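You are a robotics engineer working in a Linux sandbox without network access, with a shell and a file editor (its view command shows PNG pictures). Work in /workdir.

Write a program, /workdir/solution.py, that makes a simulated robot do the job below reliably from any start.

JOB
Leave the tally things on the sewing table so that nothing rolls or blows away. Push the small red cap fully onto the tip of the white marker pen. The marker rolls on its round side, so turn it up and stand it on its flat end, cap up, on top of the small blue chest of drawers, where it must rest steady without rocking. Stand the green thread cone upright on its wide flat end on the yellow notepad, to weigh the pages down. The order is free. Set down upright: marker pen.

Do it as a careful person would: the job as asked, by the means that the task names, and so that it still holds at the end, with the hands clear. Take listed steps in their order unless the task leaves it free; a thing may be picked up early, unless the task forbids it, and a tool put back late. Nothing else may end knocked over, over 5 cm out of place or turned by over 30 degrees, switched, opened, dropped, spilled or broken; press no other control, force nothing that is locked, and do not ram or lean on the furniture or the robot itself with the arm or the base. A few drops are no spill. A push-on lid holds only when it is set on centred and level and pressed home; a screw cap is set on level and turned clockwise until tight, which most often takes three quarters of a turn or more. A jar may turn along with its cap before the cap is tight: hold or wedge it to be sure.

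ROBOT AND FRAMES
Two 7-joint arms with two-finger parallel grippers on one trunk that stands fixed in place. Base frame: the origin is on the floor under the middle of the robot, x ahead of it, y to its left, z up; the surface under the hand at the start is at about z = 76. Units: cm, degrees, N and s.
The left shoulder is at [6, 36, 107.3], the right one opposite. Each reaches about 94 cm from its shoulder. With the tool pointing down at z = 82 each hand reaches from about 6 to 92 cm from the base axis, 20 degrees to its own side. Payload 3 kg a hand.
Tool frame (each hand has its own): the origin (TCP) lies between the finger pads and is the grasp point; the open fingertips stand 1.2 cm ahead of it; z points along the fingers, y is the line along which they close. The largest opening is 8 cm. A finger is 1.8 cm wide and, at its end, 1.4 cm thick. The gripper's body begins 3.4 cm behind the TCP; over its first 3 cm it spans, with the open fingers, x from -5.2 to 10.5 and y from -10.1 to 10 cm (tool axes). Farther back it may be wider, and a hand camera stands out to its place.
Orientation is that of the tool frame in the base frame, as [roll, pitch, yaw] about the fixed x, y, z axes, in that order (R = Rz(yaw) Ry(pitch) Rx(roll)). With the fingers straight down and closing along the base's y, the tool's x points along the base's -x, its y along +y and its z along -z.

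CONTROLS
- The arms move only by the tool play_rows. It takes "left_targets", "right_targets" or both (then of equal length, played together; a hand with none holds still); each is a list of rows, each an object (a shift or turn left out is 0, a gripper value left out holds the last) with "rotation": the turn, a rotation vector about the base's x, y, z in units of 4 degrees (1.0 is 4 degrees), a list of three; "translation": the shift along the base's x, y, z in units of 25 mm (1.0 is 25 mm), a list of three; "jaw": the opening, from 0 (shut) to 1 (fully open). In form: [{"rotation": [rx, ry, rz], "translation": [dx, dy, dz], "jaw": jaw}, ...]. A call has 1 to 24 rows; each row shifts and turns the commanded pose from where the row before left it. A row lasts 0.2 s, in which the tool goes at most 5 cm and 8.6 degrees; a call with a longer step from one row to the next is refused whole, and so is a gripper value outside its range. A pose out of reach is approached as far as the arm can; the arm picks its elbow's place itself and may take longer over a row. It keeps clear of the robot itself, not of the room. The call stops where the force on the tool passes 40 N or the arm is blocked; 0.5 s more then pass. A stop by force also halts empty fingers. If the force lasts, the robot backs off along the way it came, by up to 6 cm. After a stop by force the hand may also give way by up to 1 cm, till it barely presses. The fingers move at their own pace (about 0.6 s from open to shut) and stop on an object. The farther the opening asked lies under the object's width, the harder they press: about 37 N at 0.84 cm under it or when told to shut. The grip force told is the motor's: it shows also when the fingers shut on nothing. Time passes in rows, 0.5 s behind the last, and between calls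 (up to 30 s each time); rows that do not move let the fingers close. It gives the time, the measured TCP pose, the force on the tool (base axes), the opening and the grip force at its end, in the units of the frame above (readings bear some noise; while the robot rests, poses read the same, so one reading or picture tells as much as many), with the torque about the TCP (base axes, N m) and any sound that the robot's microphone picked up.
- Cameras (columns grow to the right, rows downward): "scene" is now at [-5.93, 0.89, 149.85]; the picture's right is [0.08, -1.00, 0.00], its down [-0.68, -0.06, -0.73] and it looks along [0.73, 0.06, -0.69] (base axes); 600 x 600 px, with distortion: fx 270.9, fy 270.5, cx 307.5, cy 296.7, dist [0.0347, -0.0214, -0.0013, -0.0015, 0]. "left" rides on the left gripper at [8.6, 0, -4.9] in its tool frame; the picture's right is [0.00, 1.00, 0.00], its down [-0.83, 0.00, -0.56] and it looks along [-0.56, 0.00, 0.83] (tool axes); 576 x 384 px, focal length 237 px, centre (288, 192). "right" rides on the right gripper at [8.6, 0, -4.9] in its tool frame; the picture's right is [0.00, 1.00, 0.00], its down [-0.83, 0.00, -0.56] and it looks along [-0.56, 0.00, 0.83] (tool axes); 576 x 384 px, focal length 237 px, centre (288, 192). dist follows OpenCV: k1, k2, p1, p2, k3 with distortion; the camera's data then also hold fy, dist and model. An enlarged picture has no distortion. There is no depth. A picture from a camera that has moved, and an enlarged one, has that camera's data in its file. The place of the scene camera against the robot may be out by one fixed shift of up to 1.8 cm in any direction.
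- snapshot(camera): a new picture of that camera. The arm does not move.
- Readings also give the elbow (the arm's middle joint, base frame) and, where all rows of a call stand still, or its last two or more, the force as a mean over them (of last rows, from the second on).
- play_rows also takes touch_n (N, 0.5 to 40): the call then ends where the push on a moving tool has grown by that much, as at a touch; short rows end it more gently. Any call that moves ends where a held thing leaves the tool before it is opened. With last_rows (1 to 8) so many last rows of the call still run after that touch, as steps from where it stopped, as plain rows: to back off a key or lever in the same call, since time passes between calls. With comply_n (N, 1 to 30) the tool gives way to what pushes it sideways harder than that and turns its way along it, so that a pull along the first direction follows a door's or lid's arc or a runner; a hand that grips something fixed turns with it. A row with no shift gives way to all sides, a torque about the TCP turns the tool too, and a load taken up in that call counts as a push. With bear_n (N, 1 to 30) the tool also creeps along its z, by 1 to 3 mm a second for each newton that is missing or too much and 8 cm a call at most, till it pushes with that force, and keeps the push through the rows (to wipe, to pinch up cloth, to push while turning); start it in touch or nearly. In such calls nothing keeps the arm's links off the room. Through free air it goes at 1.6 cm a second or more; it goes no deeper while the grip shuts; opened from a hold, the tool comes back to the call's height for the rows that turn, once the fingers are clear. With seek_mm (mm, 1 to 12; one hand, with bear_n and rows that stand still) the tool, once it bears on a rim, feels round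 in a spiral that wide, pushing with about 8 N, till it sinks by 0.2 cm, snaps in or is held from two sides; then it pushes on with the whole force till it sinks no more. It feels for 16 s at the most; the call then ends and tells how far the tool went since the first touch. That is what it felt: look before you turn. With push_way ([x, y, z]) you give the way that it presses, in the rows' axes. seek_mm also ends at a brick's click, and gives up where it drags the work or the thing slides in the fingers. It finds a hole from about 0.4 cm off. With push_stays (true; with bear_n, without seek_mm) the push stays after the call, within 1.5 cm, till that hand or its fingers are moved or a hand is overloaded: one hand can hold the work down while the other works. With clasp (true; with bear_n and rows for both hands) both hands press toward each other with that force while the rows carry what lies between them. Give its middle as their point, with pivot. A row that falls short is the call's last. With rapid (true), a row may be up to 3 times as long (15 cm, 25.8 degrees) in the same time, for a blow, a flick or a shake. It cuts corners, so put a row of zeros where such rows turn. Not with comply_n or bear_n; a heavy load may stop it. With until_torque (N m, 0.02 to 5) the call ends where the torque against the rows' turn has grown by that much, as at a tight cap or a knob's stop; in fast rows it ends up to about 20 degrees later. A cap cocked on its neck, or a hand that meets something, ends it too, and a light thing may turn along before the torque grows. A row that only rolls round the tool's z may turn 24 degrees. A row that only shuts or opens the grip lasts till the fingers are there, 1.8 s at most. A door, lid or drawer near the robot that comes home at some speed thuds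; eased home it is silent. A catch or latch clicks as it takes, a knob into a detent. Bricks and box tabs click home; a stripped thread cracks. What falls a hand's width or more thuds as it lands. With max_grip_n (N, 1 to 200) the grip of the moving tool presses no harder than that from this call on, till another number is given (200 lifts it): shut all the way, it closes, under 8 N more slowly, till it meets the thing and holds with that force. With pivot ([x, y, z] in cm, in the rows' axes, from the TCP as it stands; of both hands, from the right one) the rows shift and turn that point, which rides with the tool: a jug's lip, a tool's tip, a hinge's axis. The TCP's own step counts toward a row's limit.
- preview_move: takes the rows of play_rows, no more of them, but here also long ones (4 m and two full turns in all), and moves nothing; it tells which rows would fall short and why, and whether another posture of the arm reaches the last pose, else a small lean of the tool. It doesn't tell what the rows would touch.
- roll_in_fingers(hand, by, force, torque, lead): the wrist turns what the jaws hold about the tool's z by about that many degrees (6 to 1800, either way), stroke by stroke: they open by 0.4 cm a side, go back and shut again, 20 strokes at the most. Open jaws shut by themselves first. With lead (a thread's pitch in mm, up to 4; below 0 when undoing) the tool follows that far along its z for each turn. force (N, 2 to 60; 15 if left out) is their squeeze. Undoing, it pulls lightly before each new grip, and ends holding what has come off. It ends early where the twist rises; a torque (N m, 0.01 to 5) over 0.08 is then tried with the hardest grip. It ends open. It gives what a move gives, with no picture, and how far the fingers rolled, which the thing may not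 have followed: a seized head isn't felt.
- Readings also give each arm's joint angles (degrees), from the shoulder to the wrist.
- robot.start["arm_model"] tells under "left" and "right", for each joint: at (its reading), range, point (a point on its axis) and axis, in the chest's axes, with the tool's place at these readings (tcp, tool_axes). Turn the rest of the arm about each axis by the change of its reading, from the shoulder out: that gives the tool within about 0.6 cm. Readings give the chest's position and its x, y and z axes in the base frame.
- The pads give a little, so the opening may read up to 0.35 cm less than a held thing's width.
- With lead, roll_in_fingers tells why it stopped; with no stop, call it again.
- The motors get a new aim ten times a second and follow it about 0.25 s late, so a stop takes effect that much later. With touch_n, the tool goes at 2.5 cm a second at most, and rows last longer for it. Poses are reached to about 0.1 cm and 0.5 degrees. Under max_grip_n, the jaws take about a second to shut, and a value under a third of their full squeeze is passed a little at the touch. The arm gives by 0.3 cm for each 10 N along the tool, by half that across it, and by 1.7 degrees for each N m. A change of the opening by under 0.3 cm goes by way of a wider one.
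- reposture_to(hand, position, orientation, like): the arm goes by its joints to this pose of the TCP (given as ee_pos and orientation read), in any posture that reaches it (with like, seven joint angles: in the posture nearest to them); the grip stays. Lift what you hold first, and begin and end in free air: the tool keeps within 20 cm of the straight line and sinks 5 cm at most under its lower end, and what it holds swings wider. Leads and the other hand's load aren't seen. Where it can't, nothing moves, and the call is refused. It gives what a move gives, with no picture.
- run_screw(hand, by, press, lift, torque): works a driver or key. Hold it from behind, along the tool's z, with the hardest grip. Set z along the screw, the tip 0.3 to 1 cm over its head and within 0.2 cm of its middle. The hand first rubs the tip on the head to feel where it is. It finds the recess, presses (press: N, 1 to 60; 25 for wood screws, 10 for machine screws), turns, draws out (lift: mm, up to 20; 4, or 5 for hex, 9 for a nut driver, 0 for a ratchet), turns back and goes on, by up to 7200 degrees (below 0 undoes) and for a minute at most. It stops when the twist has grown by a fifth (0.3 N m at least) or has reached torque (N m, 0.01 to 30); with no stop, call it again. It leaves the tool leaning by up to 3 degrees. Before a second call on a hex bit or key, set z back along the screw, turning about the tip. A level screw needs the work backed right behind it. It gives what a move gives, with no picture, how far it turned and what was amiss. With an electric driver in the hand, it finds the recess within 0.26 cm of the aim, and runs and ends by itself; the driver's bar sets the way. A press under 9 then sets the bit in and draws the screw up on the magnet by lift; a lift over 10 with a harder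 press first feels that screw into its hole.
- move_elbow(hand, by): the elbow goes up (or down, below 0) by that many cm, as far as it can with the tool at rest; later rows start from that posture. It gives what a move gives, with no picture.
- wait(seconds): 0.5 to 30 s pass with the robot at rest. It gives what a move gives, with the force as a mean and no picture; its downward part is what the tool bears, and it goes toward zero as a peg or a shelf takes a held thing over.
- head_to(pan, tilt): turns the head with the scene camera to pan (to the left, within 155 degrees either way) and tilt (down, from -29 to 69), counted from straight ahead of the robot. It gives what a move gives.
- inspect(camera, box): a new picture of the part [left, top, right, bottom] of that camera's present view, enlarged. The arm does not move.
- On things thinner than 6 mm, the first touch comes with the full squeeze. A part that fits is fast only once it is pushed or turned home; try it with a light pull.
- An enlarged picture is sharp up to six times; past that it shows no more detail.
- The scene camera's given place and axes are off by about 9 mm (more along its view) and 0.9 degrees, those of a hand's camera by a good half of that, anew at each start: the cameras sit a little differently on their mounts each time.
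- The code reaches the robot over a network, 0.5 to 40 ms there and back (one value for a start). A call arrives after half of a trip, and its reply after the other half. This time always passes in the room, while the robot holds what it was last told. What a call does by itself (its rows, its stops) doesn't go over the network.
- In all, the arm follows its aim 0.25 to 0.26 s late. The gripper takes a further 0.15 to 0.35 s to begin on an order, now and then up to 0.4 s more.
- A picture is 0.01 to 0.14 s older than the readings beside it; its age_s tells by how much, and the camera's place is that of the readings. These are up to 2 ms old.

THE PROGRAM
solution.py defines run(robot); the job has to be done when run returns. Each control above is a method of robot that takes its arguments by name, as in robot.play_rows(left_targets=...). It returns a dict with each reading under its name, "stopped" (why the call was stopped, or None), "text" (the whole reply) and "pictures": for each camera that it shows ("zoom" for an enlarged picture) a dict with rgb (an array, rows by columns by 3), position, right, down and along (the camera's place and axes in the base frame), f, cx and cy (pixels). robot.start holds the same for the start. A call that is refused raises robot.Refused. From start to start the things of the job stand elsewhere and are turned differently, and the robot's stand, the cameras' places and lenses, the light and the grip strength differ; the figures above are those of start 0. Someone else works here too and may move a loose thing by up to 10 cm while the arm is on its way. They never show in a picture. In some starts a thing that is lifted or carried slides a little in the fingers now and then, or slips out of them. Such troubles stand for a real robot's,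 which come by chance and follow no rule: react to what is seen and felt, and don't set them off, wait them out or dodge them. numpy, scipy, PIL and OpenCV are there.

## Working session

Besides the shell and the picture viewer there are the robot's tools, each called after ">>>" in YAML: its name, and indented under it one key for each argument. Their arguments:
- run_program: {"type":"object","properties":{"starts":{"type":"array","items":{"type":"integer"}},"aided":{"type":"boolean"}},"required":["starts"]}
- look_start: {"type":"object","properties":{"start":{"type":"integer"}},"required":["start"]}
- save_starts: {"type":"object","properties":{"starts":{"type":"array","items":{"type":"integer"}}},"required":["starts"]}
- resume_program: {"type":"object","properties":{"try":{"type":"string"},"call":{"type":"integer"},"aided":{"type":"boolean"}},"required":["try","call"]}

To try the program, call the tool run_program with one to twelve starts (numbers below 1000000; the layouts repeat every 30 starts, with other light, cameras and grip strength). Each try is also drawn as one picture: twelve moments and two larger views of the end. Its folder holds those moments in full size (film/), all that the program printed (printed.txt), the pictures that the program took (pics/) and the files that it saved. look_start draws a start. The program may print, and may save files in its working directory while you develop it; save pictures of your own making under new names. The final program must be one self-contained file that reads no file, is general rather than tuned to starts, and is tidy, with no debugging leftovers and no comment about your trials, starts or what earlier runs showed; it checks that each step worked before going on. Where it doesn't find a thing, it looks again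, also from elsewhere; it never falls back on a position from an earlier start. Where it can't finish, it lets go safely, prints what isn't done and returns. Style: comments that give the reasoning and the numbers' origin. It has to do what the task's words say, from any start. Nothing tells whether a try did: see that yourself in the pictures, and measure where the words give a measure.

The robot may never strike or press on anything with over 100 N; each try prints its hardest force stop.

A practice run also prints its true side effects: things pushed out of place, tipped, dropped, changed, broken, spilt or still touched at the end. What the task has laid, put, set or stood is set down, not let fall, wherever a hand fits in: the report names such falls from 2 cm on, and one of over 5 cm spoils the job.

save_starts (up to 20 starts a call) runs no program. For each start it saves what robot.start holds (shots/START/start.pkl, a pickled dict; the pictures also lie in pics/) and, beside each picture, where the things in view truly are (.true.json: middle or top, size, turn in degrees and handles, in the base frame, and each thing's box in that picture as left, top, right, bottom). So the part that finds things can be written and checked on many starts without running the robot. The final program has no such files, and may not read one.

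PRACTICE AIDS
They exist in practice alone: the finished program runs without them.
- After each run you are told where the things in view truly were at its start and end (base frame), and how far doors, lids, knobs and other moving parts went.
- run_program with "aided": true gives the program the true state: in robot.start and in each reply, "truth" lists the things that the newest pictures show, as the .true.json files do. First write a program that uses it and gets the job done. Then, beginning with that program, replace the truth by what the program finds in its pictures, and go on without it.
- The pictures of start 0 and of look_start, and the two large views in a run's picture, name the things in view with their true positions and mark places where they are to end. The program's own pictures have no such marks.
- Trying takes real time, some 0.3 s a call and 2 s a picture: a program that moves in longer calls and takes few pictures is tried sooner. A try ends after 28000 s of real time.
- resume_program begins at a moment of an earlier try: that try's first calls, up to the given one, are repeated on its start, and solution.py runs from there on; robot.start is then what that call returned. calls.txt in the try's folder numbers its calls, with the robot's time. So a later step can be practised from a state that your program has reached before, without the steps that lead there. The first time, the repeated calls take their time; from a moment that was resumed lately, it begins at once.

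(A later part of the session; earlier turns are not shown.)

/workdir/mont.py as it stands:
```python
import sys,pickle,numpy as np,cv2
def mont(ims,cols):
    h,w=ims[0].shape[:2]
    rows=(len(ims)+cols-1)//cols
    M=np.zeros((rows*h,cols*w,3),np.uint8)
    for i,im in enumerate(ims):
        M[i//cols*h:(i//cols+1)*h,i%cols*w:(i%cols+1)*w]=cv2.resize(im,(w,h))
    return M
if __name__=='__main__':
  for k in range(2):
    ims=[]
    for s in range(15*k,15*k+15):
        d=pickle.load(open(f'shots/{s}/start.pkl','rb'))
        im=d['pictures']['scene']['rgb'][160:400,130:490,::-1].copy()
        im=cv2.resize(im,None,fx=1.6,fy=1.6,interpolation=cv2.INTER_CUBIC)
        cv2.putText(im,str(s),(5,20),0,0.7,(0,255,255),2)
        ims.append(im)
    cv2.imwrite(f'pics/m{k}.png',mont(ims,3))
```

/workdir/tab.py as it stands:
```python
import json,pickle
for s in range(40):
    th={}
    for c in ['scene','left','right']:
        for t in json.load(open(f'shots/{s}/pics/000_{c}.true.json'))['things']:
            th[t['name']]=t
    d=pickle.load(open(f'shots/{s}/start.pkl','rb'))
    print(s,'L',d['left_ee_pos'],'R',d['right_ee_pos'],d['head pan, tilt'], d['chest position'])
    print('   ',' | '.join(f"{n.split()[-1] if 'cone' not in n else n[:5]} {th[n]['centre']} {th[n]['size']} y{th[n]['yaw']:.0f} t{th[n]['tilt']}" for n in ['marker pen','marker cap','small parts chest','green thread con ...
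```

```bash
cd /workdir; python3 tab.py | head -64; cat shots/0/pics/000_left.true.json | head -60; cat exp_mouth.py; cat tri.py
```

```text
0 L [54.42, 31.03, 104.29] R [57.31, -20.1, 103.07] [4.9, 43.3] [-0.03, -0.02, 107.32]
    pen [61.9, 25.9, 76.9] [1.8, 1.8, 12.2] y124 t90 | cap [58.0, 14.8, 78.3] [1.8, 2.2, 4.7] y180 t0 | chest [79.3, 28.1, 82.1] [16.0, 18.0, 12.2] y-99 t0 | green [54.9, -26.2, 82.0] [6.8, 6.8, 12.0] y-90 t0 | pad [77.0, -28.2, 76.4] [21.0, 29.7, 0.8] y179 t0 | red t [73.5, -9.0, 89.0] [6.8, 6.8, 12.0] y180 t0
1 L [60.07, 33.16, 103.03] R [60.63, -29.08, 111.6] [8.1, 48.1] [0.01, -0.01, 107.29]
    pen [61.9, 30.9, 76.9] [1.8, 1.8, 12.2] y124 t90 | cap [58.0, 19.8, 78.3] [1.8, 2.2, 4.7] y180 t0 | chest [78.5, 12.6, 82.1] [16.0, 18.0, 12.2] y126 t0 | green [55.0, -27.3, 82.0] [6.8, 6.8, 12.0] y-87 t0 | pad [81.7, -22.1, 76.4] [21.0, 29.7, 0.8] y-177 t0 | red t [73.5, -4.0, 89.0] [6.8, 6.8, 12.0] y180 t0
2 L [50.79, 18.26, 111.28] R [56.32, -35.96, 103.3] [-13.3, 47.7] [0.01, 0.01, 107.32]
    pen [66.9, 25.9, 76.9] [1.8, 1.8, 12.2] y124 t90 | cap [63.0, 14.8, 78.3] [1.8, 2.2, 4.7] y180 t0 | chest [83.1, 5.2, 82.1] [16.0, 18.0, 12.2] y-179 t0 | green [62.7, -40.8, 82.0] [6.8, 6.8, 12.0] y-163 t0 | pad [94.3, -33.2, 76.4] [21.0, 29.7, 0.8] y-175 t0 | red t [78.5, -9.0, 89.0] [6.8, 6.8, 12.0] y180 t0
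3 L [47.03, 27.79, 107.12] R [59.61, -18.24, 112.54] [6.7, 50.5] [0.0, 0.02, 107.3]
    pen [61.9, 35.9, 76.9] [1.8, 1.8, 12.2] y124 t90 | cap [58.0, 24.8, 78.3] [1.8, 2.2, 4.7] y180 t0 | chest [79.4, 24.6, 82.1] [16.0, 18.0, 12.2] y80 t0 | green [59.2, -25.9, 82.0] [6.8, 6.8, 12.0] y170 t0 | pad [78.5, -18.4, 76.4] [21.0, 29.7, 0.8] y13 t0 | red t [73.5, 1.0, 89.0] [6.8, 6.8, 12.0] y180 t0
4 L [56.27, 28.17, 105.17] R [53.34, -20.76, 104.14] [2.9, 42.8] [0.01, -0.0, 107.31]
    pen [61.8, 30.9, 76.9] [1.8, 1.8, 12.2] y124 t90 | cap [58.0, 19.8, 78.3] [1.8, 2.2, 4.7] y-180 t0 | chest [81.9, 20.8, 82.1] [16.0, 18.0, 12.2] y-95 t0 | green [56.0, -16.7, 82.0] [6.8, 6.8, 12.0] y17 t0 | pad [75.3, -28.9, 76.4] [21.0, 29.7, 0.8] y5 t0 | red t [73.5, -4.0, 89.0] [6.8, 6.8, 12.0] y-180 t0
5 L [55.67, 18.66, 103.61] R [53.12, -25.59, 104.48] [-2.6, 50.9] [-0.02, 0.01, 107.29]
    pen [61.8, 25.9, 76.9] [1.8, 1.8, 12.2] y124 t90 | cap [58.0, 14.8, 78.3] [1.8, 2.2, 4.7] y-180 t0 | chest [70.5, 8.1, 82.1] [16.0, 18.0, 12.2] y-1 t0 | green [60.0, -22.6, 82.0] [6.8, 6.8, 12.0] y-90 t0 | pad [85.7, -32.7, 76.4] [21.0, 29.7, 0.8] y71 t0 | red t [73.5, -9.0, 89.0] [6.8, 6.8, 12.0] y-180 t0
6 L [49.46, 23.07, 106.93] R [61.55, -24.96, 106.54] [-9.1, 42.5] [-0.01, 0.0, 107.31]
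    pen [66.9, 25.9, 76.9] [1.8, 1.8, 12.2] y124 t90 | cap [63.0, 14.8, 78.3] [1.8, 2.2, 4.7] y180 t0 | chest [82.9, 10.3, 82.1] [16.0, 18.0, 12.2] y5 t0 | green [62.8, -33.6, 82.0] [6.8, 6.8, 12.0] y-168 t0 | pad [86.7, -31.6, 76.4] [21.0, 29.7, 0.8] y180 t0 | red t [78.5, -9.0, 89.0] [6.8, 6.8, 12.0] y180 t0
7 L [61.25, 24.18, 113.25] R [60.46, -28.63, 104.28] [-2.2, 38.9] [-0.02, -0.01, 107.31]
    pen [61.8, 25.9, 76.9] [1.8, 1.8, 12.2] y124 t90 | cap [58.0, 14.8, 78.3] [1.8, 2.2, 4.7] y-180 t0 | chest [80.4, 26.8, 82.1] [16.0, 18.0, 12.2] y-19 t0 | green [55.3, -21.8, 82.0] [6.8, 6.8, 12.0] y-85 t0 | pad [77.4, -36.1, 76.4] [21.0, 29.7, 0.8] y98 t0 | red t [73.5, -9.0, 89.0] [6.8, 6.8, 12.0] y-180 t0
8 L [51.7, 24.88, 110.03] R [57.55, -14.27, 102.77] [-4.2, 48.1] [0.0, 0.01, 107.31]
    pen [61.9, 30.9, 76.9] [1.8, 1.8, 12.2] y124 t90 | cap [58.0, 19.8, 78.3] [1.8, 2.2, 4.7] y180 t0 | chest [75.6, 13.1, 82.1] [16.0, 18.0, 12.2] y-67 t0 | green [58.7, -22.5, 82.0] [6.8, 6.8, 12.0] y165 t0 | pad [78.3, -21.9, 76.4] [21.0, 29.7, 0.8] y174 t0 | red t [73.5, -4.0, 89.0] [6.8, 6.8, 12.0] y180 t0
9 L [50.7, 20.63, 112.92] R [48.98, -21.41, 104.99] [-3.6, 45.8] [-0.0, 0.01, 107.3]
    pen [66.9, 30.9, 76.9] [1.8, 1.8, 12.2] y124 t90 | cap [63.0, 19.8, 78.3] [1.8, 2.2, 4.7] y180 t0 | chest [85.0, 15.0, 82.1] [16.0, 18.0, 12.2] y-16 t0 | green [63.2, -25.9, 82.0] [6.8, 6.8, 12.0] y117 t0 | pad [84.0, -24.2, 76.4] [21.0, 29.7, 0.8] y16 t0 | red t [78.5, -4.0, 89.0] [6.8, 6.8, 12.0] y180 t0
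10 L [49.05, 23.96, 111.98] R [56.54, -24.84, 106.92] [5.6, 43.5] [0.01, -0.01, 107.3]
    pen [66.9, 30.9, 76.9] [1.8, 1.8, 12.2] y124 t90 | cap [63.0, 19.8, 78.3] [1.8, 2.2, 4.7] y180 t0 | chest [83.9, 12.3, 82.1] [16.0, 18.0, 12.2] y8 t0 | green [60.7, -22.1, 82.0] [6.8, 6.8, 12.0] y121 t0 | pad [91.4, -25.0, 76.4] [21.0, 29.7, 0.8] y-81 t0 | red t [78.5, -4.0, 89.0] [6.8, 6.8, 12.0] y180 t0
11 L [56.52, 28.84, 104.52] R [49.48, -19.04, 111.58] [-0.1, 49.9] [-0.01, -0.01, 107.31]
    pen [61.9, 35.9, 76.9] [1.8, 1.8, 12.2] y124 t90 | cap [58.0, 24.8, 78.3] [1.8, 2.2, 4.7] y180 t0 | chest [74.0, 19.0, 82.1] [16.0, 18.0, 12.2] y180 t0 | green [55.8, -31.6, 82.0] [6.8, 6.8, 12.0] y-108 t0 | pad [86.9, -19.5, 76.4] [21.0, 29.7, 0.8] y-79 t0 | red t [73.5, 1.0, 89.0] [6.8, 6.8, 12.0] y180 t0
12 L [58.28, 35.29, 106.97] R [51.74, -17.74, 111.68] [-1.7, 50.3] [-0.02, -0.0, 107.31]
    pen [61.9, 35.9, 76.9] [1.8, 1.8, 12.2] y124 t90 | cap [58.0, 24.8, 78.3] [1.8, 2.2, 4.7] y180 t0 | chest [80.6, 34.7, 82.1] [16.0, 18.0, 12.2] y1 t0 | green [57.7, -20.4, 82.0] [6.8, 6.8, 12.0] y144 t0 | pad [76.0, -22.6, 76.4] [21.0, 29.7, 0.8] y-4 t0 | red t [73.5, 1.0, 89.0] [6.8, 6.8, 12.0] y180 t0
13 L [56.7, 29.62, 106.3] R [57.66, -25.02, 112.46] [0.3, 45.5] [-0.0, -0.0, 107.31]
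    pen [61.9, 30.9, 76.9] [1.8, 1.8, 12.2] y124 t90 | cap [58.0, 19.8, 78.3] [1.8, 2.2, 4.7] y180 t0 | chest [76.8, 14.5, 82.1] [16.0, 18.0, 12.2] y175 t0 | green [56.8, -30.4, 82.0] [6.8, 6.8, 12.0] y118 t0 | pad [81.9, -23.2, 76.4] [21.0, 29.7, 0.8] y7 t0 | red t [73.5, -4.0, 89.0] [6.8, 6.8, 12.0] y180 t0
14 L [6.88, 77.97, 107.84] R [69.43, -36.0, 107.86] [34.4, 36.5] [-0.0, -0.0, 107.3]
    pen [18.3, 69.1, 76.9] [1.8, 1.8, 12.2] y169 t90 | cap [23.5, 58.6, 78.3] [1.8, 2.2, 4.7] y-135 t0 | chest [38.7, 61.9, 82.1] [16.0, 18.0, 12.2] y-128 t0 | green [58.3, 23.3, 82.0] [6.8, 6.8, 12.0] y-122 t0 | pad [76.5, 42.9, 76.4] [21.0, 29.7, 0.8] y-21 t0
15 L [50.28, 28.4, 102.64] R [56.16, -19.03, 108.51] [0.1, 45.0] [0.01, -0.02, 107.3]
    pen [66.9, 35.9, 76.9] [1.8, 1.8, 12.2] y124 t90 | cap [63.0, 24.8, 78.3] [1.8, 2.2, 4.7] y180 t0 | chest [86.1, 26.6, 82.1] [16.0, 18.0, 12.2] y-106 t0 | green [62.0, -15.0, 82.0] [6.8, 6.8, 12.0] y180 t0 | pad [81.4, -15.7, 76.4] [21.0, 29.7, 0.8] y162 t0 | red t [78.5, 1.0, 89.0] [6.8, 6.8, 12.0] y180 t0
16 L [63.04, 26.28, 109.38] R [61.29, -21.31, 107.26] [-5.4, 33.8] [0.02, -0.01, 107.3]
    pen [66.8, 30.9, 76.9] [1.8, 1.8, 12.2] y124 t90 | cap [63.0, 19.8, 78.3] [1.8, 2.2, 4.7] y-180 t0 | chest [87.2, 23.1, 82.1] [16.0, 18.0, 12.2] y168 t0 | green [63.6, -31.5, 82.0] [6.8, 6.8, 12.0] y-135 t0 | pad [84.1, -18.6, 76.4] [21.0, 29.7, 0.8] y13 t0 | red t [78.5, -4.0, 89.0] [6.8, 6.8, 12.0] y-180 t0
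17 L [54.35, 21.79, 107.83] R [53.95, -19.32, 111.64] [-2.9, 37.9] [0.01, 0.01, 107.31]
    pen [61.9, 30.9, 76.9] [1.8, 1.8, 12.2] y124 t90 | cap [58.0, 19.8, 78.3] [1.8, 2.2, 4.7] y180 t0 | chest [76.6, 11.4, 82.1] [16.0, 18.0, 12.2] y-14 t0 | green [70.6, -32.1, 82.0] [6.8, 6.8, 12.0] y46 t0 | pad [92.9, -29.4, 76.4] [21.0, 29.7, 0.8] y-93 t0 | red t [73.5, -4.0, 89.0] [6.8, 6.8, 12.0] y180 t0
18 L [57.95, 30.19, 105.02] R [48.21, -22.71, 109.0] [-3.8, 35.3] [0.0, 0.0, 107.31]
    pen [61.9, 30.9, 76.9] [1.8, 1.8, 12.2] y124 t90 | cap [58.0, 19.8, 78.3] [1.8, 2.2, 4.7] y180 t0 | chest [81.8, 18.2, 82.1] [16.0, 18.0, 12.2] y-87 t0 | green [59.0, -28.0, 82.0] [6.8, 6.8, 12.0] y91 t0 | pad [79.0, -21.3, 76.4] [21.0, 29.7, 0.8] y1 t0 | red t [73.5, -4.0, 89.0] [6.8, 6.8, 12.0] y180 t0
19 L [46.75, 23.91, 106.21] R [45.4, -24.16, 104.41] [-12.0, 32.3] [0.01, 0.01, 107.31]
    pen [61.8, 25.9, 76.9] [1.8, 1.8, 12.2] y124 t90 | cap [58.0, 14.8, 78.3] [1.8, 2.2, 4.7] y-180 t0 | chest [71.9, 7.6, 82.1] [16.0, 18.0, 12.2] y-105 t0 | green [56.6, -20.9, 82.0] [6.8, 6.8, 12.0] y-180 t0 | pad [78.5, -31.8, 76.4] [21.0, 29.7, 0.8] y-160 t0 | red t [73.5, -9.0, 89.0] [6.8, 6.8, 12.0] y-180 t0
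20 L [48.84, 32.6, 112.47] R [59.36, -16.73, 111.41] [1.4, 44.9] [-0.01, 0.0, 107.3]
    pen [61.9, 35.9, 76.9] [1.8, 1.8, 12.2] y124 t90 | cap [58.0, 24.8, 78.3] [1.8, 2.2, 4.7] y180 t0 | chest [79.1, 14.9, 82.1] [16.0, 18.0, 12.2] y84 t0 | green [56.1, -12.8, 82.0] [6.8, 6.8, 12.0] y-30 t0 | pad [92.0, -22.2, 76.4] [21.0, 29.7, 0.8] y-85 t0 | red t [73.5, 1.0, 89.0] [6.8, 6.8, 12.0] y180 t0
21 L [54.66, 17.85, 103.37] R [47.89, -24.66, 106.9] [-5.6, 42.8] [-0.01, -0.0, 107.29]
    pen [61.9, 30.9, 76.9] [1.8, 1.8, 12.2] y124 t90 | cap [58.0, 19.8, 78.3] [1.8, 2.2, 4.7] y180 t0 | chest [79.3, 12.4, 82.1] [16.0, 18.0, 12.2] y120 t0 | green [59.4, -34.6, 82.0] [6.8, 6.8, 12.0] y-171 t0 | pad [81.4, -25.8, 76.4] [21.0, 29.7, 0.8] y-86 t0 | red t [73.5, -4.0, 89.0] [6.8, 6.8, 12.0] y180 t0
22 L [59.74, 30.89, 102.95] R [57.45, -20.04, 109.88] [6.6, 53.9] [0.0, -0.0, 107.3]
    pen [61.9, 30.9, 76.9] [1.8, 1.8, 12.2] y124 t90 | cap [58.0, 19.8, 78.3] [1.8, 2.2, 4.7] y180 t0 | chest [71.1, 12.9, 82.1] [16.0, 18.0, 12.2] y165 t0 | green [57.4, -26.6, 82.0] [6.8, 6.8, 12.0] y175 t0 | pad [96.3, -30.5, 76.4] [21.0, 29.7, 0.8] y89 t0 | red t [73.5, -4.0, 89.0] [6.8, 6.8, 12.0] y180 t0
23 L [54.6, 15.63, 106.82] R [53.39, -30.29, 111.05] [-4.2, 32.7] [-0.01, -0.0, 107.31]
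    pen [66.8, 25.9, 76.9] [1.8, 1.8, 12.2] y124 t90 | cap [63.0, 14.8, 78.3] [1.8, 2.2, 4.7] y-180 t0 | chest [82.0, 7.5, 82.1] [16.0, 18.0, 12.2] y-53 t0 | green [64.0, -31.4, 82.0] [6.8, 6.8, 12.0] y23 t0 | pad [85.9, -34.0, 76.4] [21.0, 29.7, 0.8] y87 t0 | red t [78.5, -9.0, 89.0] [6.8, 6.8, 12.0] y-180 t0
24 L [61.84, 25.96, 106.86] R [62.32, -21.9, 108.03] [-2.9, 40.7] [-0.01, 0.0, 107.29]
    pen [61.9, 30.9, 76.9] [1.8, 1.8, 12.2] y124 t90 | cap [58.0, 19.8, 78.3] [1.8, 2.2, 4.7] y180 t0 | chest [81.3, 24.4, 82.1] [16.0, 18.0, 12.2] y153 t0 | green [57.0, -34.8, 82.0] [6.8, 6.8, 12.0] y-105 t0 | pad [77.0, -24.8, 76.4] [21.0, 29.7, 0.8] y-16 t0 | red t [73.5, -4.0, 89.0] [6.8, 6.8, 12.0] y180 t0
25 L [48.85, 22.93, 110.74] R [52.68, -21.6, 107.62] [0.5, 44.0] [0.01, 0.01, 107.29]
    pen [66.8, 30.9, 76.9] [1.8, 1.8, 12.2] y124 t90 | cap [63.0, 19.8, 78.3] [1.8, 2.2, 4.7] y-180 t0 | chest [85.1, 29.2, 82.1] [16.0, 18.0, 12.2] y-170 t0 | green [62.2, -28.8, 82.0] [6.8, 6.8, 12.0] y-103 t0 | pad [83.0, -26.0, 76.4] [21.0, 29.7, 0.8] y-90 t0 | red t [78.5, -4.0, 89.0] [6.8, 6.8, 12.0] y-180 t0
26 L [57.3, 33.09, 108.59] R [63.56, -20.19, 104.05] [2.6, 49.5] [-0.01, 0.01, 107.27]
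    pen [66.8, 35.9, 76.9] [1.8, 1.8, 12.2] y124 t90 | cap [63.0, 24.8, 78.3] [1.8, 2.2, 4.7] y-180 t0 | chest [83.5, 15.7, 82.1] [16.0, 18.0, 12.2] y98 t0 | green [61.6, -9.2, 82.0] [6.8, 6.8, 12.0] y38 t0 | pad [82.2, -23.4, 76.4] [21.0, 29.7, 0.8] y-174 t0 | red t [78.5, 1.0, 89.0] [6.8, 6.8, 12.0] y-180 t0
27 L [54.03, 36.95, 112.63] R [62.8, -20.41, 103.8] [4.4, 32.3] [0.01, 0.01, 107.31]
    pen [61.9, 30.9, 76.9] [1.8, 1.8, 12.2] y124 t90 | cap [58.0, 19.8, 78.3] [1.8, 2.2, 4.7] y180 t0 | chest [78.4, 25.6, 82.1] [16.0, 18.0, 12.2] y-90 t0 | green [62.3, -14.0, 82.0] [6.8, 6.8, 12.0] y-26 t0 | pad [79.9, -20.4, 76.4] [21.0, 29.7, 0.8] y3 t0 | red t [73.5, -4.0, 89.0] [6.8, 6.8, 12.0] y180 t0
28 L [45.68, 25.32, 112.7] R [50.95, -20.23, 108.36] [-5.5, 55.5] [-0.01, 0.0, 107.3]
    pen [61.9, 30.9, 76.9] [1.8, 1.8, 12.2] y124 t90 | cap [58.0, 19.8, 78.3] [1.8, 2.2, 4.7] y180 t0 | chest [77.3, 14.7, 82.1] [16.0, 18.0, 12.2] y-88 t0 | green [55.8, -32.6, 82.0] [6.8, 6.8, 12.0] y-38 t0 | pad [73.4, -26.1, 76.4] [21.0, 29.7, 0.8] y-176 t0 | red t [73.5, -4.0, 89.0] [6.8, 6.8, 12.0] y180 t0
29 L [52.91, 17.31, 103.61] R [56.8, -20.83, 106.1] [-9.2, 42.4] [-0.0, 0.01, 107.3]
    pen [61.9, 25.9, 76.9] [1.8, 1.8, 12.2] y124 t90 | cap [58.0, 14.8, 78.3] [1.8, 2.2, 4.7] y180 t0 | chest [80.5, 18.0, 82.1] [16.0, 18.0, 12.2] y-85 t0 | green [57.0, -36.2, 82.0] [6.8, 6.8, 12.0] y29 t0 | pad [89.4, -31.9, 76.4] [21.0, 29.7, 0.8] y-6 t0 | red t [73.5, -9.0, 89.0] [6.8, 6.8, 12.0] y180 t0
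30 L [48.4, 25.17, 111.41] R [55.92, -18.08, 111.41] [-2.5, 37.5] [-0.01, 0.0, 107.31]
    pen [61.9, 25.9, 76.9] [1.8, 1.8, 12.2] y124 t90 | cap [58.0, 14.8, 78.3] [1.8, 2.2, 4.7] y180 t0 | chest [79.3, 28.1, 82.1] [16.0, 18.0, 12.2] y-99 t0 | green [54.9, -26.2, 82.0] [6.8, 6.8, 12.0] y-90 t0 | pad [77.0, -28.2, 76.4] [21.0, 29.7, 0.8] y179 t0 | red t [73.5, -9.0, 89.0] [6.8, 6.8, 12.0] y180 t0
31 L [55.74, 31.56, 107.92] R [52.21, -19.56, 110.5] [-7.8, 37.0] [0.0, 0.0, 107.31]
    pen [61.9, 30.9, 76.9] [1.8, 1.8, 12.2] y124 t90 | cap [58.0, 19.8, 78.3] [1.8, 2.2, 4.7] y180 t0 | chest [78.5, 12.6, 82.1] [16.0, 18.0, 12.2] y126 t0 | green [55.0, -27.3, 82.0] [6.8, 6.8, 12.0] y-87 t0 | pad [81.7, -22.1, 76.4] [21.0, 29.7, 0.8] y-177 t0 | red t [73.5, -4.0, 89.0] [6.8, 6.8, 12.0] y180 t0
{"time_s": 0.0, "things": [{"name": "marker pen", "centre": [61.9, 25.9, 76.9], "size": [1.8, 1.8, 12.2], "yaw": 124.0, "tilt": 90, "foot_top_z": [75.6, 78.1], "box": [227, 125, 281, 189]}, {"name": "small parts chest", "centre": [79.3, 28.1, 82.1], "size": [16.0, 18.0, 12.2], "yaw": -99.0, "tilt": 0, "foot_top_z": [76.0, 88.2], "box": [214, 194, 334, 327]}, {"name": "green thread cone", "centre": [54.9, -26.2, 82.0], "size": [6.8, 6.8, 12.0], "yaw": -90.0, "tilt": 0, "foot_top_z": [76.0, 88.0]}, {"name": "tally pad", "centre": [77.0, -28.2, 76.4], "size": [21.0, 29.7, 0.8], "yaw": 179.0, "tilt": 0, "foot_top_z": [76.0, 76.8], "box": [0, 180, 80, 266]}, {"name": "red thread cone", "centre": [73.5, -9.0, 89.0], "size": [6.8, 6.8, 12.0], "yaw": 180.0, "tilt": 0, "foot_top_z": [83.0, 95.0], "box": [0, 226, 54, 295]}, {"name": "marker cap", "centre": [58.0, 14.8, 78.3], "size": [1.8, 2.2, 4.7], "yaw": 180.0, "tilt": 0, "foot_top_z": [76.0, 80.7], "box": [154, 124, 184, 149]}, {"name": "upper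 parts drawer", "centre": [79.2, 27.3, 83.7], "handles": [[77.6, 17.9, 83.8]], "moves": "slides", "axis": [-0.16, -0.99, 0.0], "now": 0.0, "shut_open": [0.0, 11.0], "box": [204, 247, 215, 279]}, {"name": "lower parts drawer", "centre": [79.2, 27.3, 77.9], "handles": [[77.6, 17.9, 78.0]], "moves": "slides", "axis": [-0.16, -0.99, 0.0], "now": 0.0, "shut_open": [0.0, 11.0], "box": [214, 222, 223, 247]}, {"name": "handwheel", "centre": [88.3, 14.5, 96.2], "handles": [[87.8, 14.5, 96.2]], "moves": "turns", "axis": [-1.0, 0.0, 0.0], "pivot": [88.0, 14.5, 96.2], "now": 0.0, "shut_open": [0.0, 360.0], "box": [140, 345, 202, 384]}, {"name": "stitch length dial", "centre": [96.5, 20.6, 92.8], "handles": [[96.5, 20.7, 92.8]], "moves": "turns", "axis": [0.0, -1.0, 0.0], "pivot": [96.5, 20.7, 92.8], "now": -15.0, "shut_open": [-105.0, 105.0], "box": [221, 364, 234, 383]}]}import numpy as np, cv2, pickle
from scipy.spatial.transform import Rotation as Rot
Z=np.array([0,0,1.])
def unit(v): v=np.asarray(v,float); return v/np.linalg.norm(v)
def frame(z,x):
    z=unit(z); x=unit(np.asarray(x,float)-z*np.dot(x,z)); return np.column_stack([x,np.cross(z,x),z])
def hd(a): return np.array([np.cos(np.radians(a)),np.sin(np.radians(a)),0])
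class B:
    def __init__(s,robot): s.r=robot; s.last=robot.start; s.log=[]; s.cmd={}; s.quiet=False
    def pose(s,h): return np.array(s.last[h+'_ee_pos']),Rot.from_euler('xyz',s.last[h+'_orientation'],degrees=True).as_matrix()
    def call(s,name,**k):
        r=getattr(s.r,name)(**k)
        if 'left_ee_pos' in r: s.last=r
        return r
    def move(s,h,p=None,R=None,jaw=None,step=4.,turn=7.,still=0,**k):
        p0,R0=s.cmd.get(h) or s.pose(h)
        p=p0 if p is None else np.asarray(p,float); R=R0 if R is None else R
        rv=np.degrees(Rot.from_matrix(R@R0.T).as_rotvec())
        n=int(max(1,np.ceil(np.linalg.norm(p-p0)/step),np.ceil(np.linalg.norm(rv)/turn)))
        row={'translation':list((p-p0)/n/2.5),'rotation':list(rv/n/4)}
        if jaw is not None: row['jaw']=jaw
        rows=[dict(row) for _ in range(n)]+[{'translation':[0,0,0]} for _ in range(still)]
        for i in range(0,len(rows),24):
            r=s.call('play_rows',**{h+'_targets':rows[i:i+24]},**k)
            if r['stopped']: break
        p1,R1=s.pose(h)
        s.cmd[h]=(p1,R1) if r['stopped'] else (p,R)
        if not s.quiet: print(h,'t',r['time'],'to',np.round(p,2),'err',np.round(p1-p,2),'rot %.2f'%np.degrees(Rot.from_matrix(R1@R.T).magnitude()),'F',r[h+'_force'],'open',r[h+'_opening'],r[h+'_grip_force'],'q',r[h+'_joint angles'],r['stopped'])
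        return r
    def snap(s,c,box=None):
        r=s.call('snapshot',camera=c) if box is None else s.call('inspect',camera=c,box=[int(b) for b in box])
        pic=r['pictures'][c if box is None else 'zoom']; s.log.append((c,pic,dict((k,v) for k,v in s.last.items() if k!='pictures'),r.get('truth')))
        return pic
    def save(s): pickle.dump(s.log,open('log.pkl','wb'))
def proj(pic,P):
    d=np.asarray(P,float)-pic['position']; z=d@pic['along']
    return np.stack([pic['cx']+pic['f']*(d@pic['right'])/z,pic['cy']+pic['f']*(d@pic['down'])/z],-1)
def boxat(pic,P,h):
    u,v=proj(pic,P); return [max(0,u-h*1.5),max(0,v-h),min(576,u+h*1.5),min(384,v+h)]
def tr(b,n):
    return [(t['centre'],t['tilt']) for t in b.last['truth'] if t['name'] in n]
N=['marker pen','marker cap']
def run(robot):
    b=B(robot); b.quiet=True
    cap=np.array([58,14.8,78.3]); pen=np.array([58.1,25.5,82.1])
    D=frame(-Z,[0,-1,0])
    b.move('left',cap+[0,0,8],D,jaw=0.5)
    b.move('left',[58,14.8,79.3],D)
    b.move('left',jaw=0,still=4)
    b.move('left',[58,14.8,103],D)
    b.move('right',[45,-10,103],frame(-Z,[-1,0,0]))
    b.move('right',[48,2,92],frame([0.5,0.8,-0.0],[0,0,1]),turn=5)
    p=b.snap('right')
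    tgt=p['position']+p['along']*17+p['down']*-3
    zz=unit(p['position']-tgt); zz=unit(zz)
    print(tgt,zz)
    b.move('left',tgt-zz*2+[0,0,8],D)
    b.move('left',tgt-zz*3,frame(unit([zz[0],zz[1],-0.3]),[0,0,-1]),turn=5)
    print(b.last['text'])
    p=b.snap('right'); c=np.array(tr(b,['marker cap'])[-1][0])
    b.save()
    b.snap('right',boxat(p,c,40))
    b.save()
from ba import *
np.set_printoptions(precision=2,suppress=True,linewidth=150)
he=np.load('data/x_ee.npy')[:6]
def C(i): return cam(i,he if log[i][0]=='left' else np.zeros(6))
def ray(i,u,v):
    c=C(i); d=c[1]@[(u-c[3])/c[2],(v-c[4])/c[2],1]; return c[0],d/np.linalg.norm(d)
def tri(*o):
    A=np.zeros((3,3));b=np.zeros(3)
    for i,u,v in o:
        p,d=ray(i,u,v); M=np.eye(3)-np.outer(d,d); A+=M;b+=M@p
    return np.linalg.solve(A,b)
def onz(i,u,v,z=76):
    p,d=ray(i,u,v); return p+d*(z-p[2])/d[2]
if __name__=='__main__':
    print('pole base',tri((28,115,150),(29,204,107),(30,226,124),(34,289,106)))
    print('pole top',tri((29,254,287),(30,274,288),(35,298,221)))
    print('arm far',tri((29,287,268),(30,306,273),(35,245,208)),'near',tri((29,219,297),(35,325,210)))
    print('plate',tri((28,72,155),(29,181,130),(34,332,139)),'spindle',tri((28,68,188),(34,332,181)))
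    print('table front',onz(22,0,211),onz(22,490,2),onz(31,0,72),onz(31,575,78),'left',onz(22,509,205),onz(28,262,0),onz(28,351,230),'right',onz(31,2,270),onz(32,0,85),onz(32,62,210))
    print('ctrl box',tri((34,220,250),(35,217,129)),tri((34,185,250),(35,181,129)),'wheel',tri((34,237,217),(35,232,94)),'far',tri((34,65,195),(35,52,90)))
    print('brush',onz(34,137,128,77),onz(34,60,125,77))
    # finger points, tool frame
    def fr(i,u,v,op):
        p=log[i][1]; Rm=Rot.from_rotvec(np.radians(he[3:6])).as_matrix()@CR
        d=Rm@[(u-p['cx'])/p['f'],(v-p['cy'])/p['f'],1]; return CP+he[:3]+[0,op/2,0],d/np.linalg.norm(d)
    for n,a,b_ in [('A',(245,90),(67,101)),('B',(397,93),(160,104)),('C',(113,312),(27,251)),('D',(286,315),(140,252))]:
        A=np.zeros((3,3));b=np.zeros(3)
        for p,d in (fr(23,*a,7.99),fr(26,*b_,2.39)):
            M=np.eye(3)-np.outer(d,d); A+=M;b+=M@p
        print(n,np.linalg.solve(A,b))
    # cone profile from picture 33: silhouette half-widths
    ims=[]
    for s in range(24):
        d=pickle.load(open(f'shots/{s}/start.pkl','rb')); im=d['pictures']['left' if s%2 else 'right']['rgb'][:,:,::-1]
        ims.append(cv2.resize(np.hstack([im[250:345,125:215],im[250:345,361:451]]),None,fx=1.7,fy=1.7))
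    from mont import mont
    cv2.imwrite('pics/show.png',mont(ims,6))
```

View /workdir/start0/pics/000_scene.png

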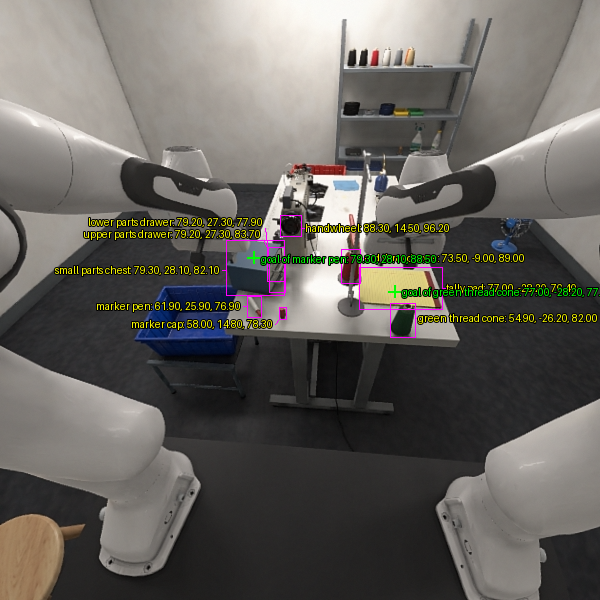

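View /workdir/start0/pics/000_left.png

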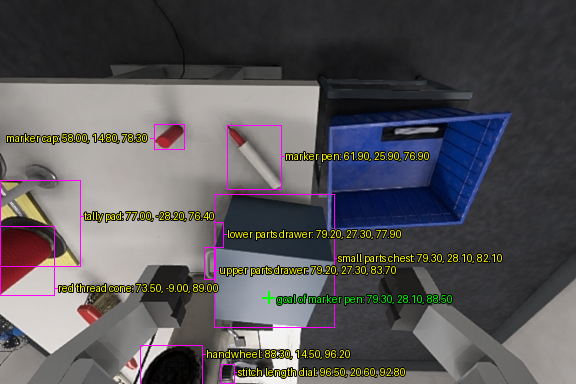

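```bash
cd /workdir; mkdir -p src; cat > cal.py <<'EOF'
import numpy as np, cv2, pickle, time
from scipy.spatial.transform import Rotation as Rot
from scipy.optimize import minimize
from scipy.ndimage import map_coordinates
from mont import mont
np.set_printoptions(precision=2,suppress=True,linewidth=170)
CP=np.array([8.6,0,-4.9]); a=np.arcsin(0.563)
CR=np.array([[0,1,0],[-np.cos(a),0,-np.sin(a)],[-np.sin(a),0,np.cos(a)]]).T
FACE=np.array([[.94,.89,1.02],[.7,.02,1.18],[.94,0,-.52],[1.0,.91,-.55]])
def proj(x,X,pic):
    R=CR@Rot.from_rotvec([0,0,np.radians(x[3])]).as_matrix()
    q=(X-CP-x[:3])@R
    return q[...,:2]/q[...,2:]*pic['f']+[pic['cx'],pic['cy']]
def calib(pic,op):
    g=np.log(cv2.GaussianBlur(pic['rgb'].astype(np.float32).mean(2),(0,0),0.8)+8)
    gx=cv2.Sobel(g,cv2.CV_32F,1,0)/8; gy=cv2.Sobel(g,cv2.CV_32F,0,1)/8
    pts=[];nrm=[]
    for s in(1,-1):
        F=(FACE+[0,op/2,0])*[1,s,1]; U=proj(np.zeros(4),F,pic)
        for i in range(4):
            j=(i+1)%4; e=U[j]-U[i]; n=np.array([e[1],-e[0]])/np.linalg.norm(e)
            n*=np.sign(n@(U[i]-U.mean(0)))
            pts.append(np.linspace(F[i],F[j],12)[1:-1]); nrm.append(np.tile(n,(10,1)))
    pts=np.vstack(pts); nrm=np.vstack(nrm)
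    def score(u):
        c=[u[...,1]-.5,u[...,0]-.5]
        d=map_coordinates(gx,c,order=1)*nrm[:,0]+map_coordinates(gy,c,order=1)*nrm[:,1]
        return np.tanh(d/0.12).mean(-1)
    r=np.arange(-1.0,1.01,.06); G=np.stack(np.meshgrid(r,r,np.arange(-1.5,1.51,.12)),-1).reshape(-1,3)
    q=(pts-CP)@CR-G[:,None]
    s=score(q[...,:2]/q[...,2:]*pic['f']+[pic['cx'],pic['cy']])
    x0=np.r_[CR@G[s.argmax()],0]
    o=minimize(lambda x:-score(proj(x,pts,pic)),x0,method='Nelder-Mead',options=dict(initial_simplex=x0+np.vstack([np.zeros(4),np.diag([.05,.05,.05,.5])]),xatol=2e-3,fatol=1e-4))
    return o.x,-o.fun
if __name__=='__main__':
    ims=[]
    for s in range(40):
        d=pickle.load(open(f'shots/{s}/start.pkl','rb'))
        for h in('left','right'):
            pic=d['pictures'][h]; t=time.time(); x,sc=calib(pic,d[h+'_opening'])
            print(s,h[0],x,'cam',x[:3]@CR,'%.2f'%sc,d[h+'_opening'],end=' | ' if h=='left' else '\n')
            im=cv2.resize(pic['rgb'][:,:,::-1],None,fx=2,fy=2,interpolation=cv2.INTER_CUBIC)
            im=(255*(im/255.)**.6).astype(np.uint8)
            cr=[]
            for sg in(-1,1):
                U=proj(x,(FACE+[0,d[h+'_opening']/2,0])*[1,sg,1],pic)*2-.5
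                for u in U: cv2.circle(im,(int(u[0]*16),int(u[1]*16)),24,(0,255,255),-1,cv2.LINE_AA,4)
                c=U.mean(0).astype(int); cr.append(im[c[1]-60:c[1]+60,c[0]-55:c[0]+55])
            ims.append(np.hstack(cr))
    print(time.time()-t)
    cv2.imwrite('pics/show.png',mont(ims,8))
EOF
python3 cal.py
```

```text
0 l [-0.09  0.01 -0.09 -0.65] cam [ 0.01  0.13 -0.02] 0.79 7.99 | 0 r [-0.05  0.89  0.33  0.09] cam [ 0.89 -0.15  0.3 ] 0.68 7.96
1 l [ 0.16 -0.34  0.13 -0.47] cam [-0.34 -0.2   0.01] 0.79 8.02 | 1 r [ 0.29 -0.46  0.02 -0.11] cam [-0.46 -0.26 -0.14] 0.80 8.0
2 l [-0.31 -0.49  0.85 -0.31] cam [-0.49 -0.22  0.87] 0.74 8.02 | 2 r [ 0.7  -0.09 -0.64  0.09] cam [-0.09 -0.22 -0.92] 0.81 8.01
3 l [-0.24  0.27 -0.04 -0.4 ] cam [0.27 0.22 0.11] 0.73 7.98 | 3 r [-0.03  0.33 -0.32  0.58] cam [ 0.33  0.2  -0.25] 0.79 8.01
4 l [ 0.02  0.23  0.08 -0.56] cam [ 0.23 -0.06  0.05] 0.77 8.0 | 4 r [ 0.27 -0.02  0.3  -0.37] cam [-0.02 -0.39  0.09] 0.77 8.0
5 l [ 0.38  0.45 -0.61 -0.24] cam [ 0.45  0.02 -0.72] 0.75 7.96 | 5 r [-1.06  0.26  0.67 -0.33] cam [0.26 0.5  1.15] 0.61 8.0
6 l [0.   0.22 0.39 0.28] cam [ 0.22 -0.23  0.32] 0.73 8.02 | 6 r [-0.24  0.02  0.71  0.09] cam [ 0.02 -0.2   0.72] 0.77 8.03
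7 l [0.24 0.2  0.38 0.14] cam [ 0.2  -0.41  0.19] 0.76 8.0 | 7 r [-0.25  0.25  0.13 -0.37] cam [0.25 0.14 0.25] 0.76 8.01
8 l [ 0.35 -0.36 -0.58  0.3 ] cam [-0.36  0.04 -0.67] 0.78 7.98 | 8 r [ 0.58  0.35 -1.05 -0.26] cam [ 0.35  0.11 -1.19] 0.80 8.02
9 l [0.04 0.28 0.54 0.3 ] cam [ 0.28 -0.34  0.43] 0.75 8.0 | 9 r [-0.07 -0.04  0.75  0.12] cam [-0.04 -0.37  0.66] 0.76 8.01
10 l [-0.46  0.45  0.4   0.03] cam [0.45 0.15 0.59] 0.71 8.02 | 10 r [-0.19  0.47  0.59 -0.32] cam [ 0.47 -0.18  0.59] 0.75 8.01
11 l [ 0.36 -0.01 -1.17 -0.61] cam [-0.01  0.37 -1.17] 0.79 7.99 | 11 r [-0.12  0.43  0.65  0.25] cam [ 0.43 -0.27  0.6 ] 0.77 7.97
12 l [-0.68 -0.51  0.64 -0.17] cam [-0.51  0.2   0.91] 0.74 7.99 | 12 r [-0.67 -0.04  0.46  0.33] cam [-0.04  0.3   0.76] 0.77 8.02
13 l [ 0.82 -0.03 -0.37  0.53] cam [-0.03 -0.46 -0.77] 0.78 8.01 | 13 r [-0.11  0.06  0.37  0.3 ] cam [ 0.06 -0.12  0.37] 0.78 7.99
14 l [ 0.56  0.12 -0.68  0.69] cam [ 0.12 -0.08 -0.88] 0.76 8.0 | 14 r [ 0.53  0.2  -0.41  0.03] cam [ 0.2  -0.21 -0.64] 0.57 8.01
15 l [-0.24 -0.01  0.1  -0.07] cam [-0.01  0.14  0.22] 0.78 7.99 | 15 r [ 0.38 -0.13 -1.18  0.2 ] cam [-0.13  0.35 -1.19] 0.78 8.0
16 l [ 0.65  0.21 -0.26  0.25] cam [ 0.21 -0.39 -0.58] 0.80 7.99 | 16 r [-0.06 -0.24 -0.31 -0.45] cam [-0.24  0.23 -0.23] 0.77 7.99
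17 l [-0.26 -0.01  0.85 -0.23] cam [-0.01 -0.26  0.85] 0.73 7.99 | 17 r [-0.44  0.28 -0.03  0.21] cam [0.28 0.38 0.23] 0.80 7.99
18 l [ 0.46  0.38 -0.28 -0.56] cam [ 0.38 -0.22 -0.49] 0.75 8.01 | 18 r [0.16 0.39 0.24 0.08] cam [ 0.39 -0.27  0.11] 0.73 8.03
19 l [ 0.   -0.33  0.52 -0.26] cam [-0.33 -0.29  0.43] 0.76 8.01 | 19 r [-0.32 -0.29  0.81 -0.05] cam [-0.29 -0.19  0.85] 0.79 8.0
20 l [-0.06 -0.04 -0.14  0.07] cam [-0.04  0.13 -0.08] 0.75 8.0 | 20 r [-0.23 -0.03  0.31  0.1 ] cam [-0.03  0.01  0.38] 0.81 8.03
21 l [ 0.55  0.01 -0.96  0.01] cam [ 0.01  0.09 -1.1 ] 0.78 7.98 | 21 r [-0.51  0.01  0.22  0.54] cam [0.01 0.3  0.47] 0.72 8.0
22 l [ 0.37 -0.3  -0.35 -0.81] cam [-0.3  -0.11 -0.49] 0.72 7.99 | 22 r [0.37 0.83 0.22 0.44] cam [ 0.83 -0.43 -0.03] 0.80 8.0
23 l [ 0.   -0.5  -0.69 -0.52] cam [-0.5   0.39 -0.57] 0.76 7.98 | 23 r [-0.38  0.21  0.91 -0.3 ] cam [ 0.21 -0.2   0.96] 0.78 8.0
24 l [ 0.18 -0.52 -0.3   0.26] cam [-0.52  0.02 -0.35] 0.78 8.0 | 24 r [ 0.36 -0.41 -0.4   0.31] cam [-0.41 -0.07 -0.53] 0.80 8.0
25 l [-0.21 -0.22 -0.18  0.03] cam [-0.22  0.28 -0.03] 0.74 8.01 | 25 r [ 0.5   0.5  -0.51  0.24] cam [ 0.5  -0.13 -0.7 ] 0.74 7.98
26 l [-0.14 -0.11  0.24 -0.51] cam [-0.11 -0.02  0.28] 0.77 7.97 | 26 r [-0.23 -0.56  0.4  -0.05] cam [-0.56 -0.04  0.46] 0.78 7.97
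27 l [ 0.23 -0.17 -0.35 -0.46] cam [-0.17  0.   -0.42] 0.78 7.99 | 27 r [ 0.49  0.01 -0.04  0.43] cam [ 0.01 -0.38 -0.31] 0.75 8.0
28 l [-0.05  0.15 -0.07  0.46] cam [ 0.15  0.09 -0.03] 0.76 7.99 | 28 r [ 0.36 -0.03 -0.22 -0.56] cam [-0.03 -0.17 -0.38] 0.76 8.0
29 l [-0.23  0.23  0.45 -0.58] cam [ 0.23 -0.06  0.5 ] 0.74 8.04 | 29 r [ 0.7  -0.81  0.   -0.54] cam [-0.81 -0.58 -0.39] 0.80 7.99
30 l [-0.67 -0.47  0.79 -0.52] cam [-0.47  0.11  1.03] 0.73 8.02 | 30 r [ 0.51 -0.01 -0.62  0.37] cam [-0.01 -0.07 -0.8 ] 0.80 8.05
31 l [-0.67  0.16  0.79 -0.2 ] cam [0.16 0.1  1.03] 0.77 8.04 | 31 r [ 0.02 -0.29  0.02 -0.21] cam [-0.29 -0.03  0.  ] 0.77 8.0
32 l [ 0.72  0.13 -0.48  0.01] cam [ 0.13 -0.33 -0.81] 0.74 7.99 | 32 r [-0.81 -0.14  0.6  -0.07] cam [-0.14  0.33  0.95] 0.66 7.98
33 l [ 0.62 -0.32 -1.03 -0.17] cam [-0.32  0.07 -1.2 ] 0.78 8.01 | 33 r [-0.09 -0.15 -0.19 -0.29] cam [-0.15  0.19 -0.11] 0.74 7.99
34 l [ 0.64 -0.26 -0.57 -0.24] cam [-0.26 -0.21 -0.83] 0.78 8.01 | 34 r [-0.21 -0.22  0.53  0.26] cam [-0.22 -0.12  0.55] 0.78 8.01
35 l [ 0.27  0.36 -1.12  0.33] cam [ 0.36  0.41 -1.08] 0.79 8.01 | 35 r [ 0.04 -0.16  0.1   0.73] cam [-0.16 -0.09  0.06] 0.77 8.01
36 l [-0.62 -0.13 -0.11  0.48] cam [-0.13  0.57  0.25] 0.79 8.04 | 36 r [0.47 0.02 0.25 0.18] cam [ 0.02 -0.53 -0.06] 0.77 8.0
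37 l [ 0.1   0.06 -0.39  0.23] cam [ 0.06  0.14 -0.38] 0.76 7.98 | 37 r [-0.22 -0.19  0.59  0.61] cam [-0.19 -0.15  0.61] 0.80 8.0
38 l [ 0.7  -0.04  0.04  0.79] cam [-0.04 -0.6  -0.36] 0.79 7.99 | 38 r [-0.09 -0.22  0.06  0.12] cam [-0.22  0.05  0.1 ] 0.76 7.97
39 l [-0.49  0.44  0.69  0.06] cam [0.44 0.02 0.85] 0.74 7.99 | 39 r [ 0.61 -0.05 -0.43  0.22] cam [-0.05 -0.26 -0.7 ] 0.76 8.0
0.4008502960205078
```

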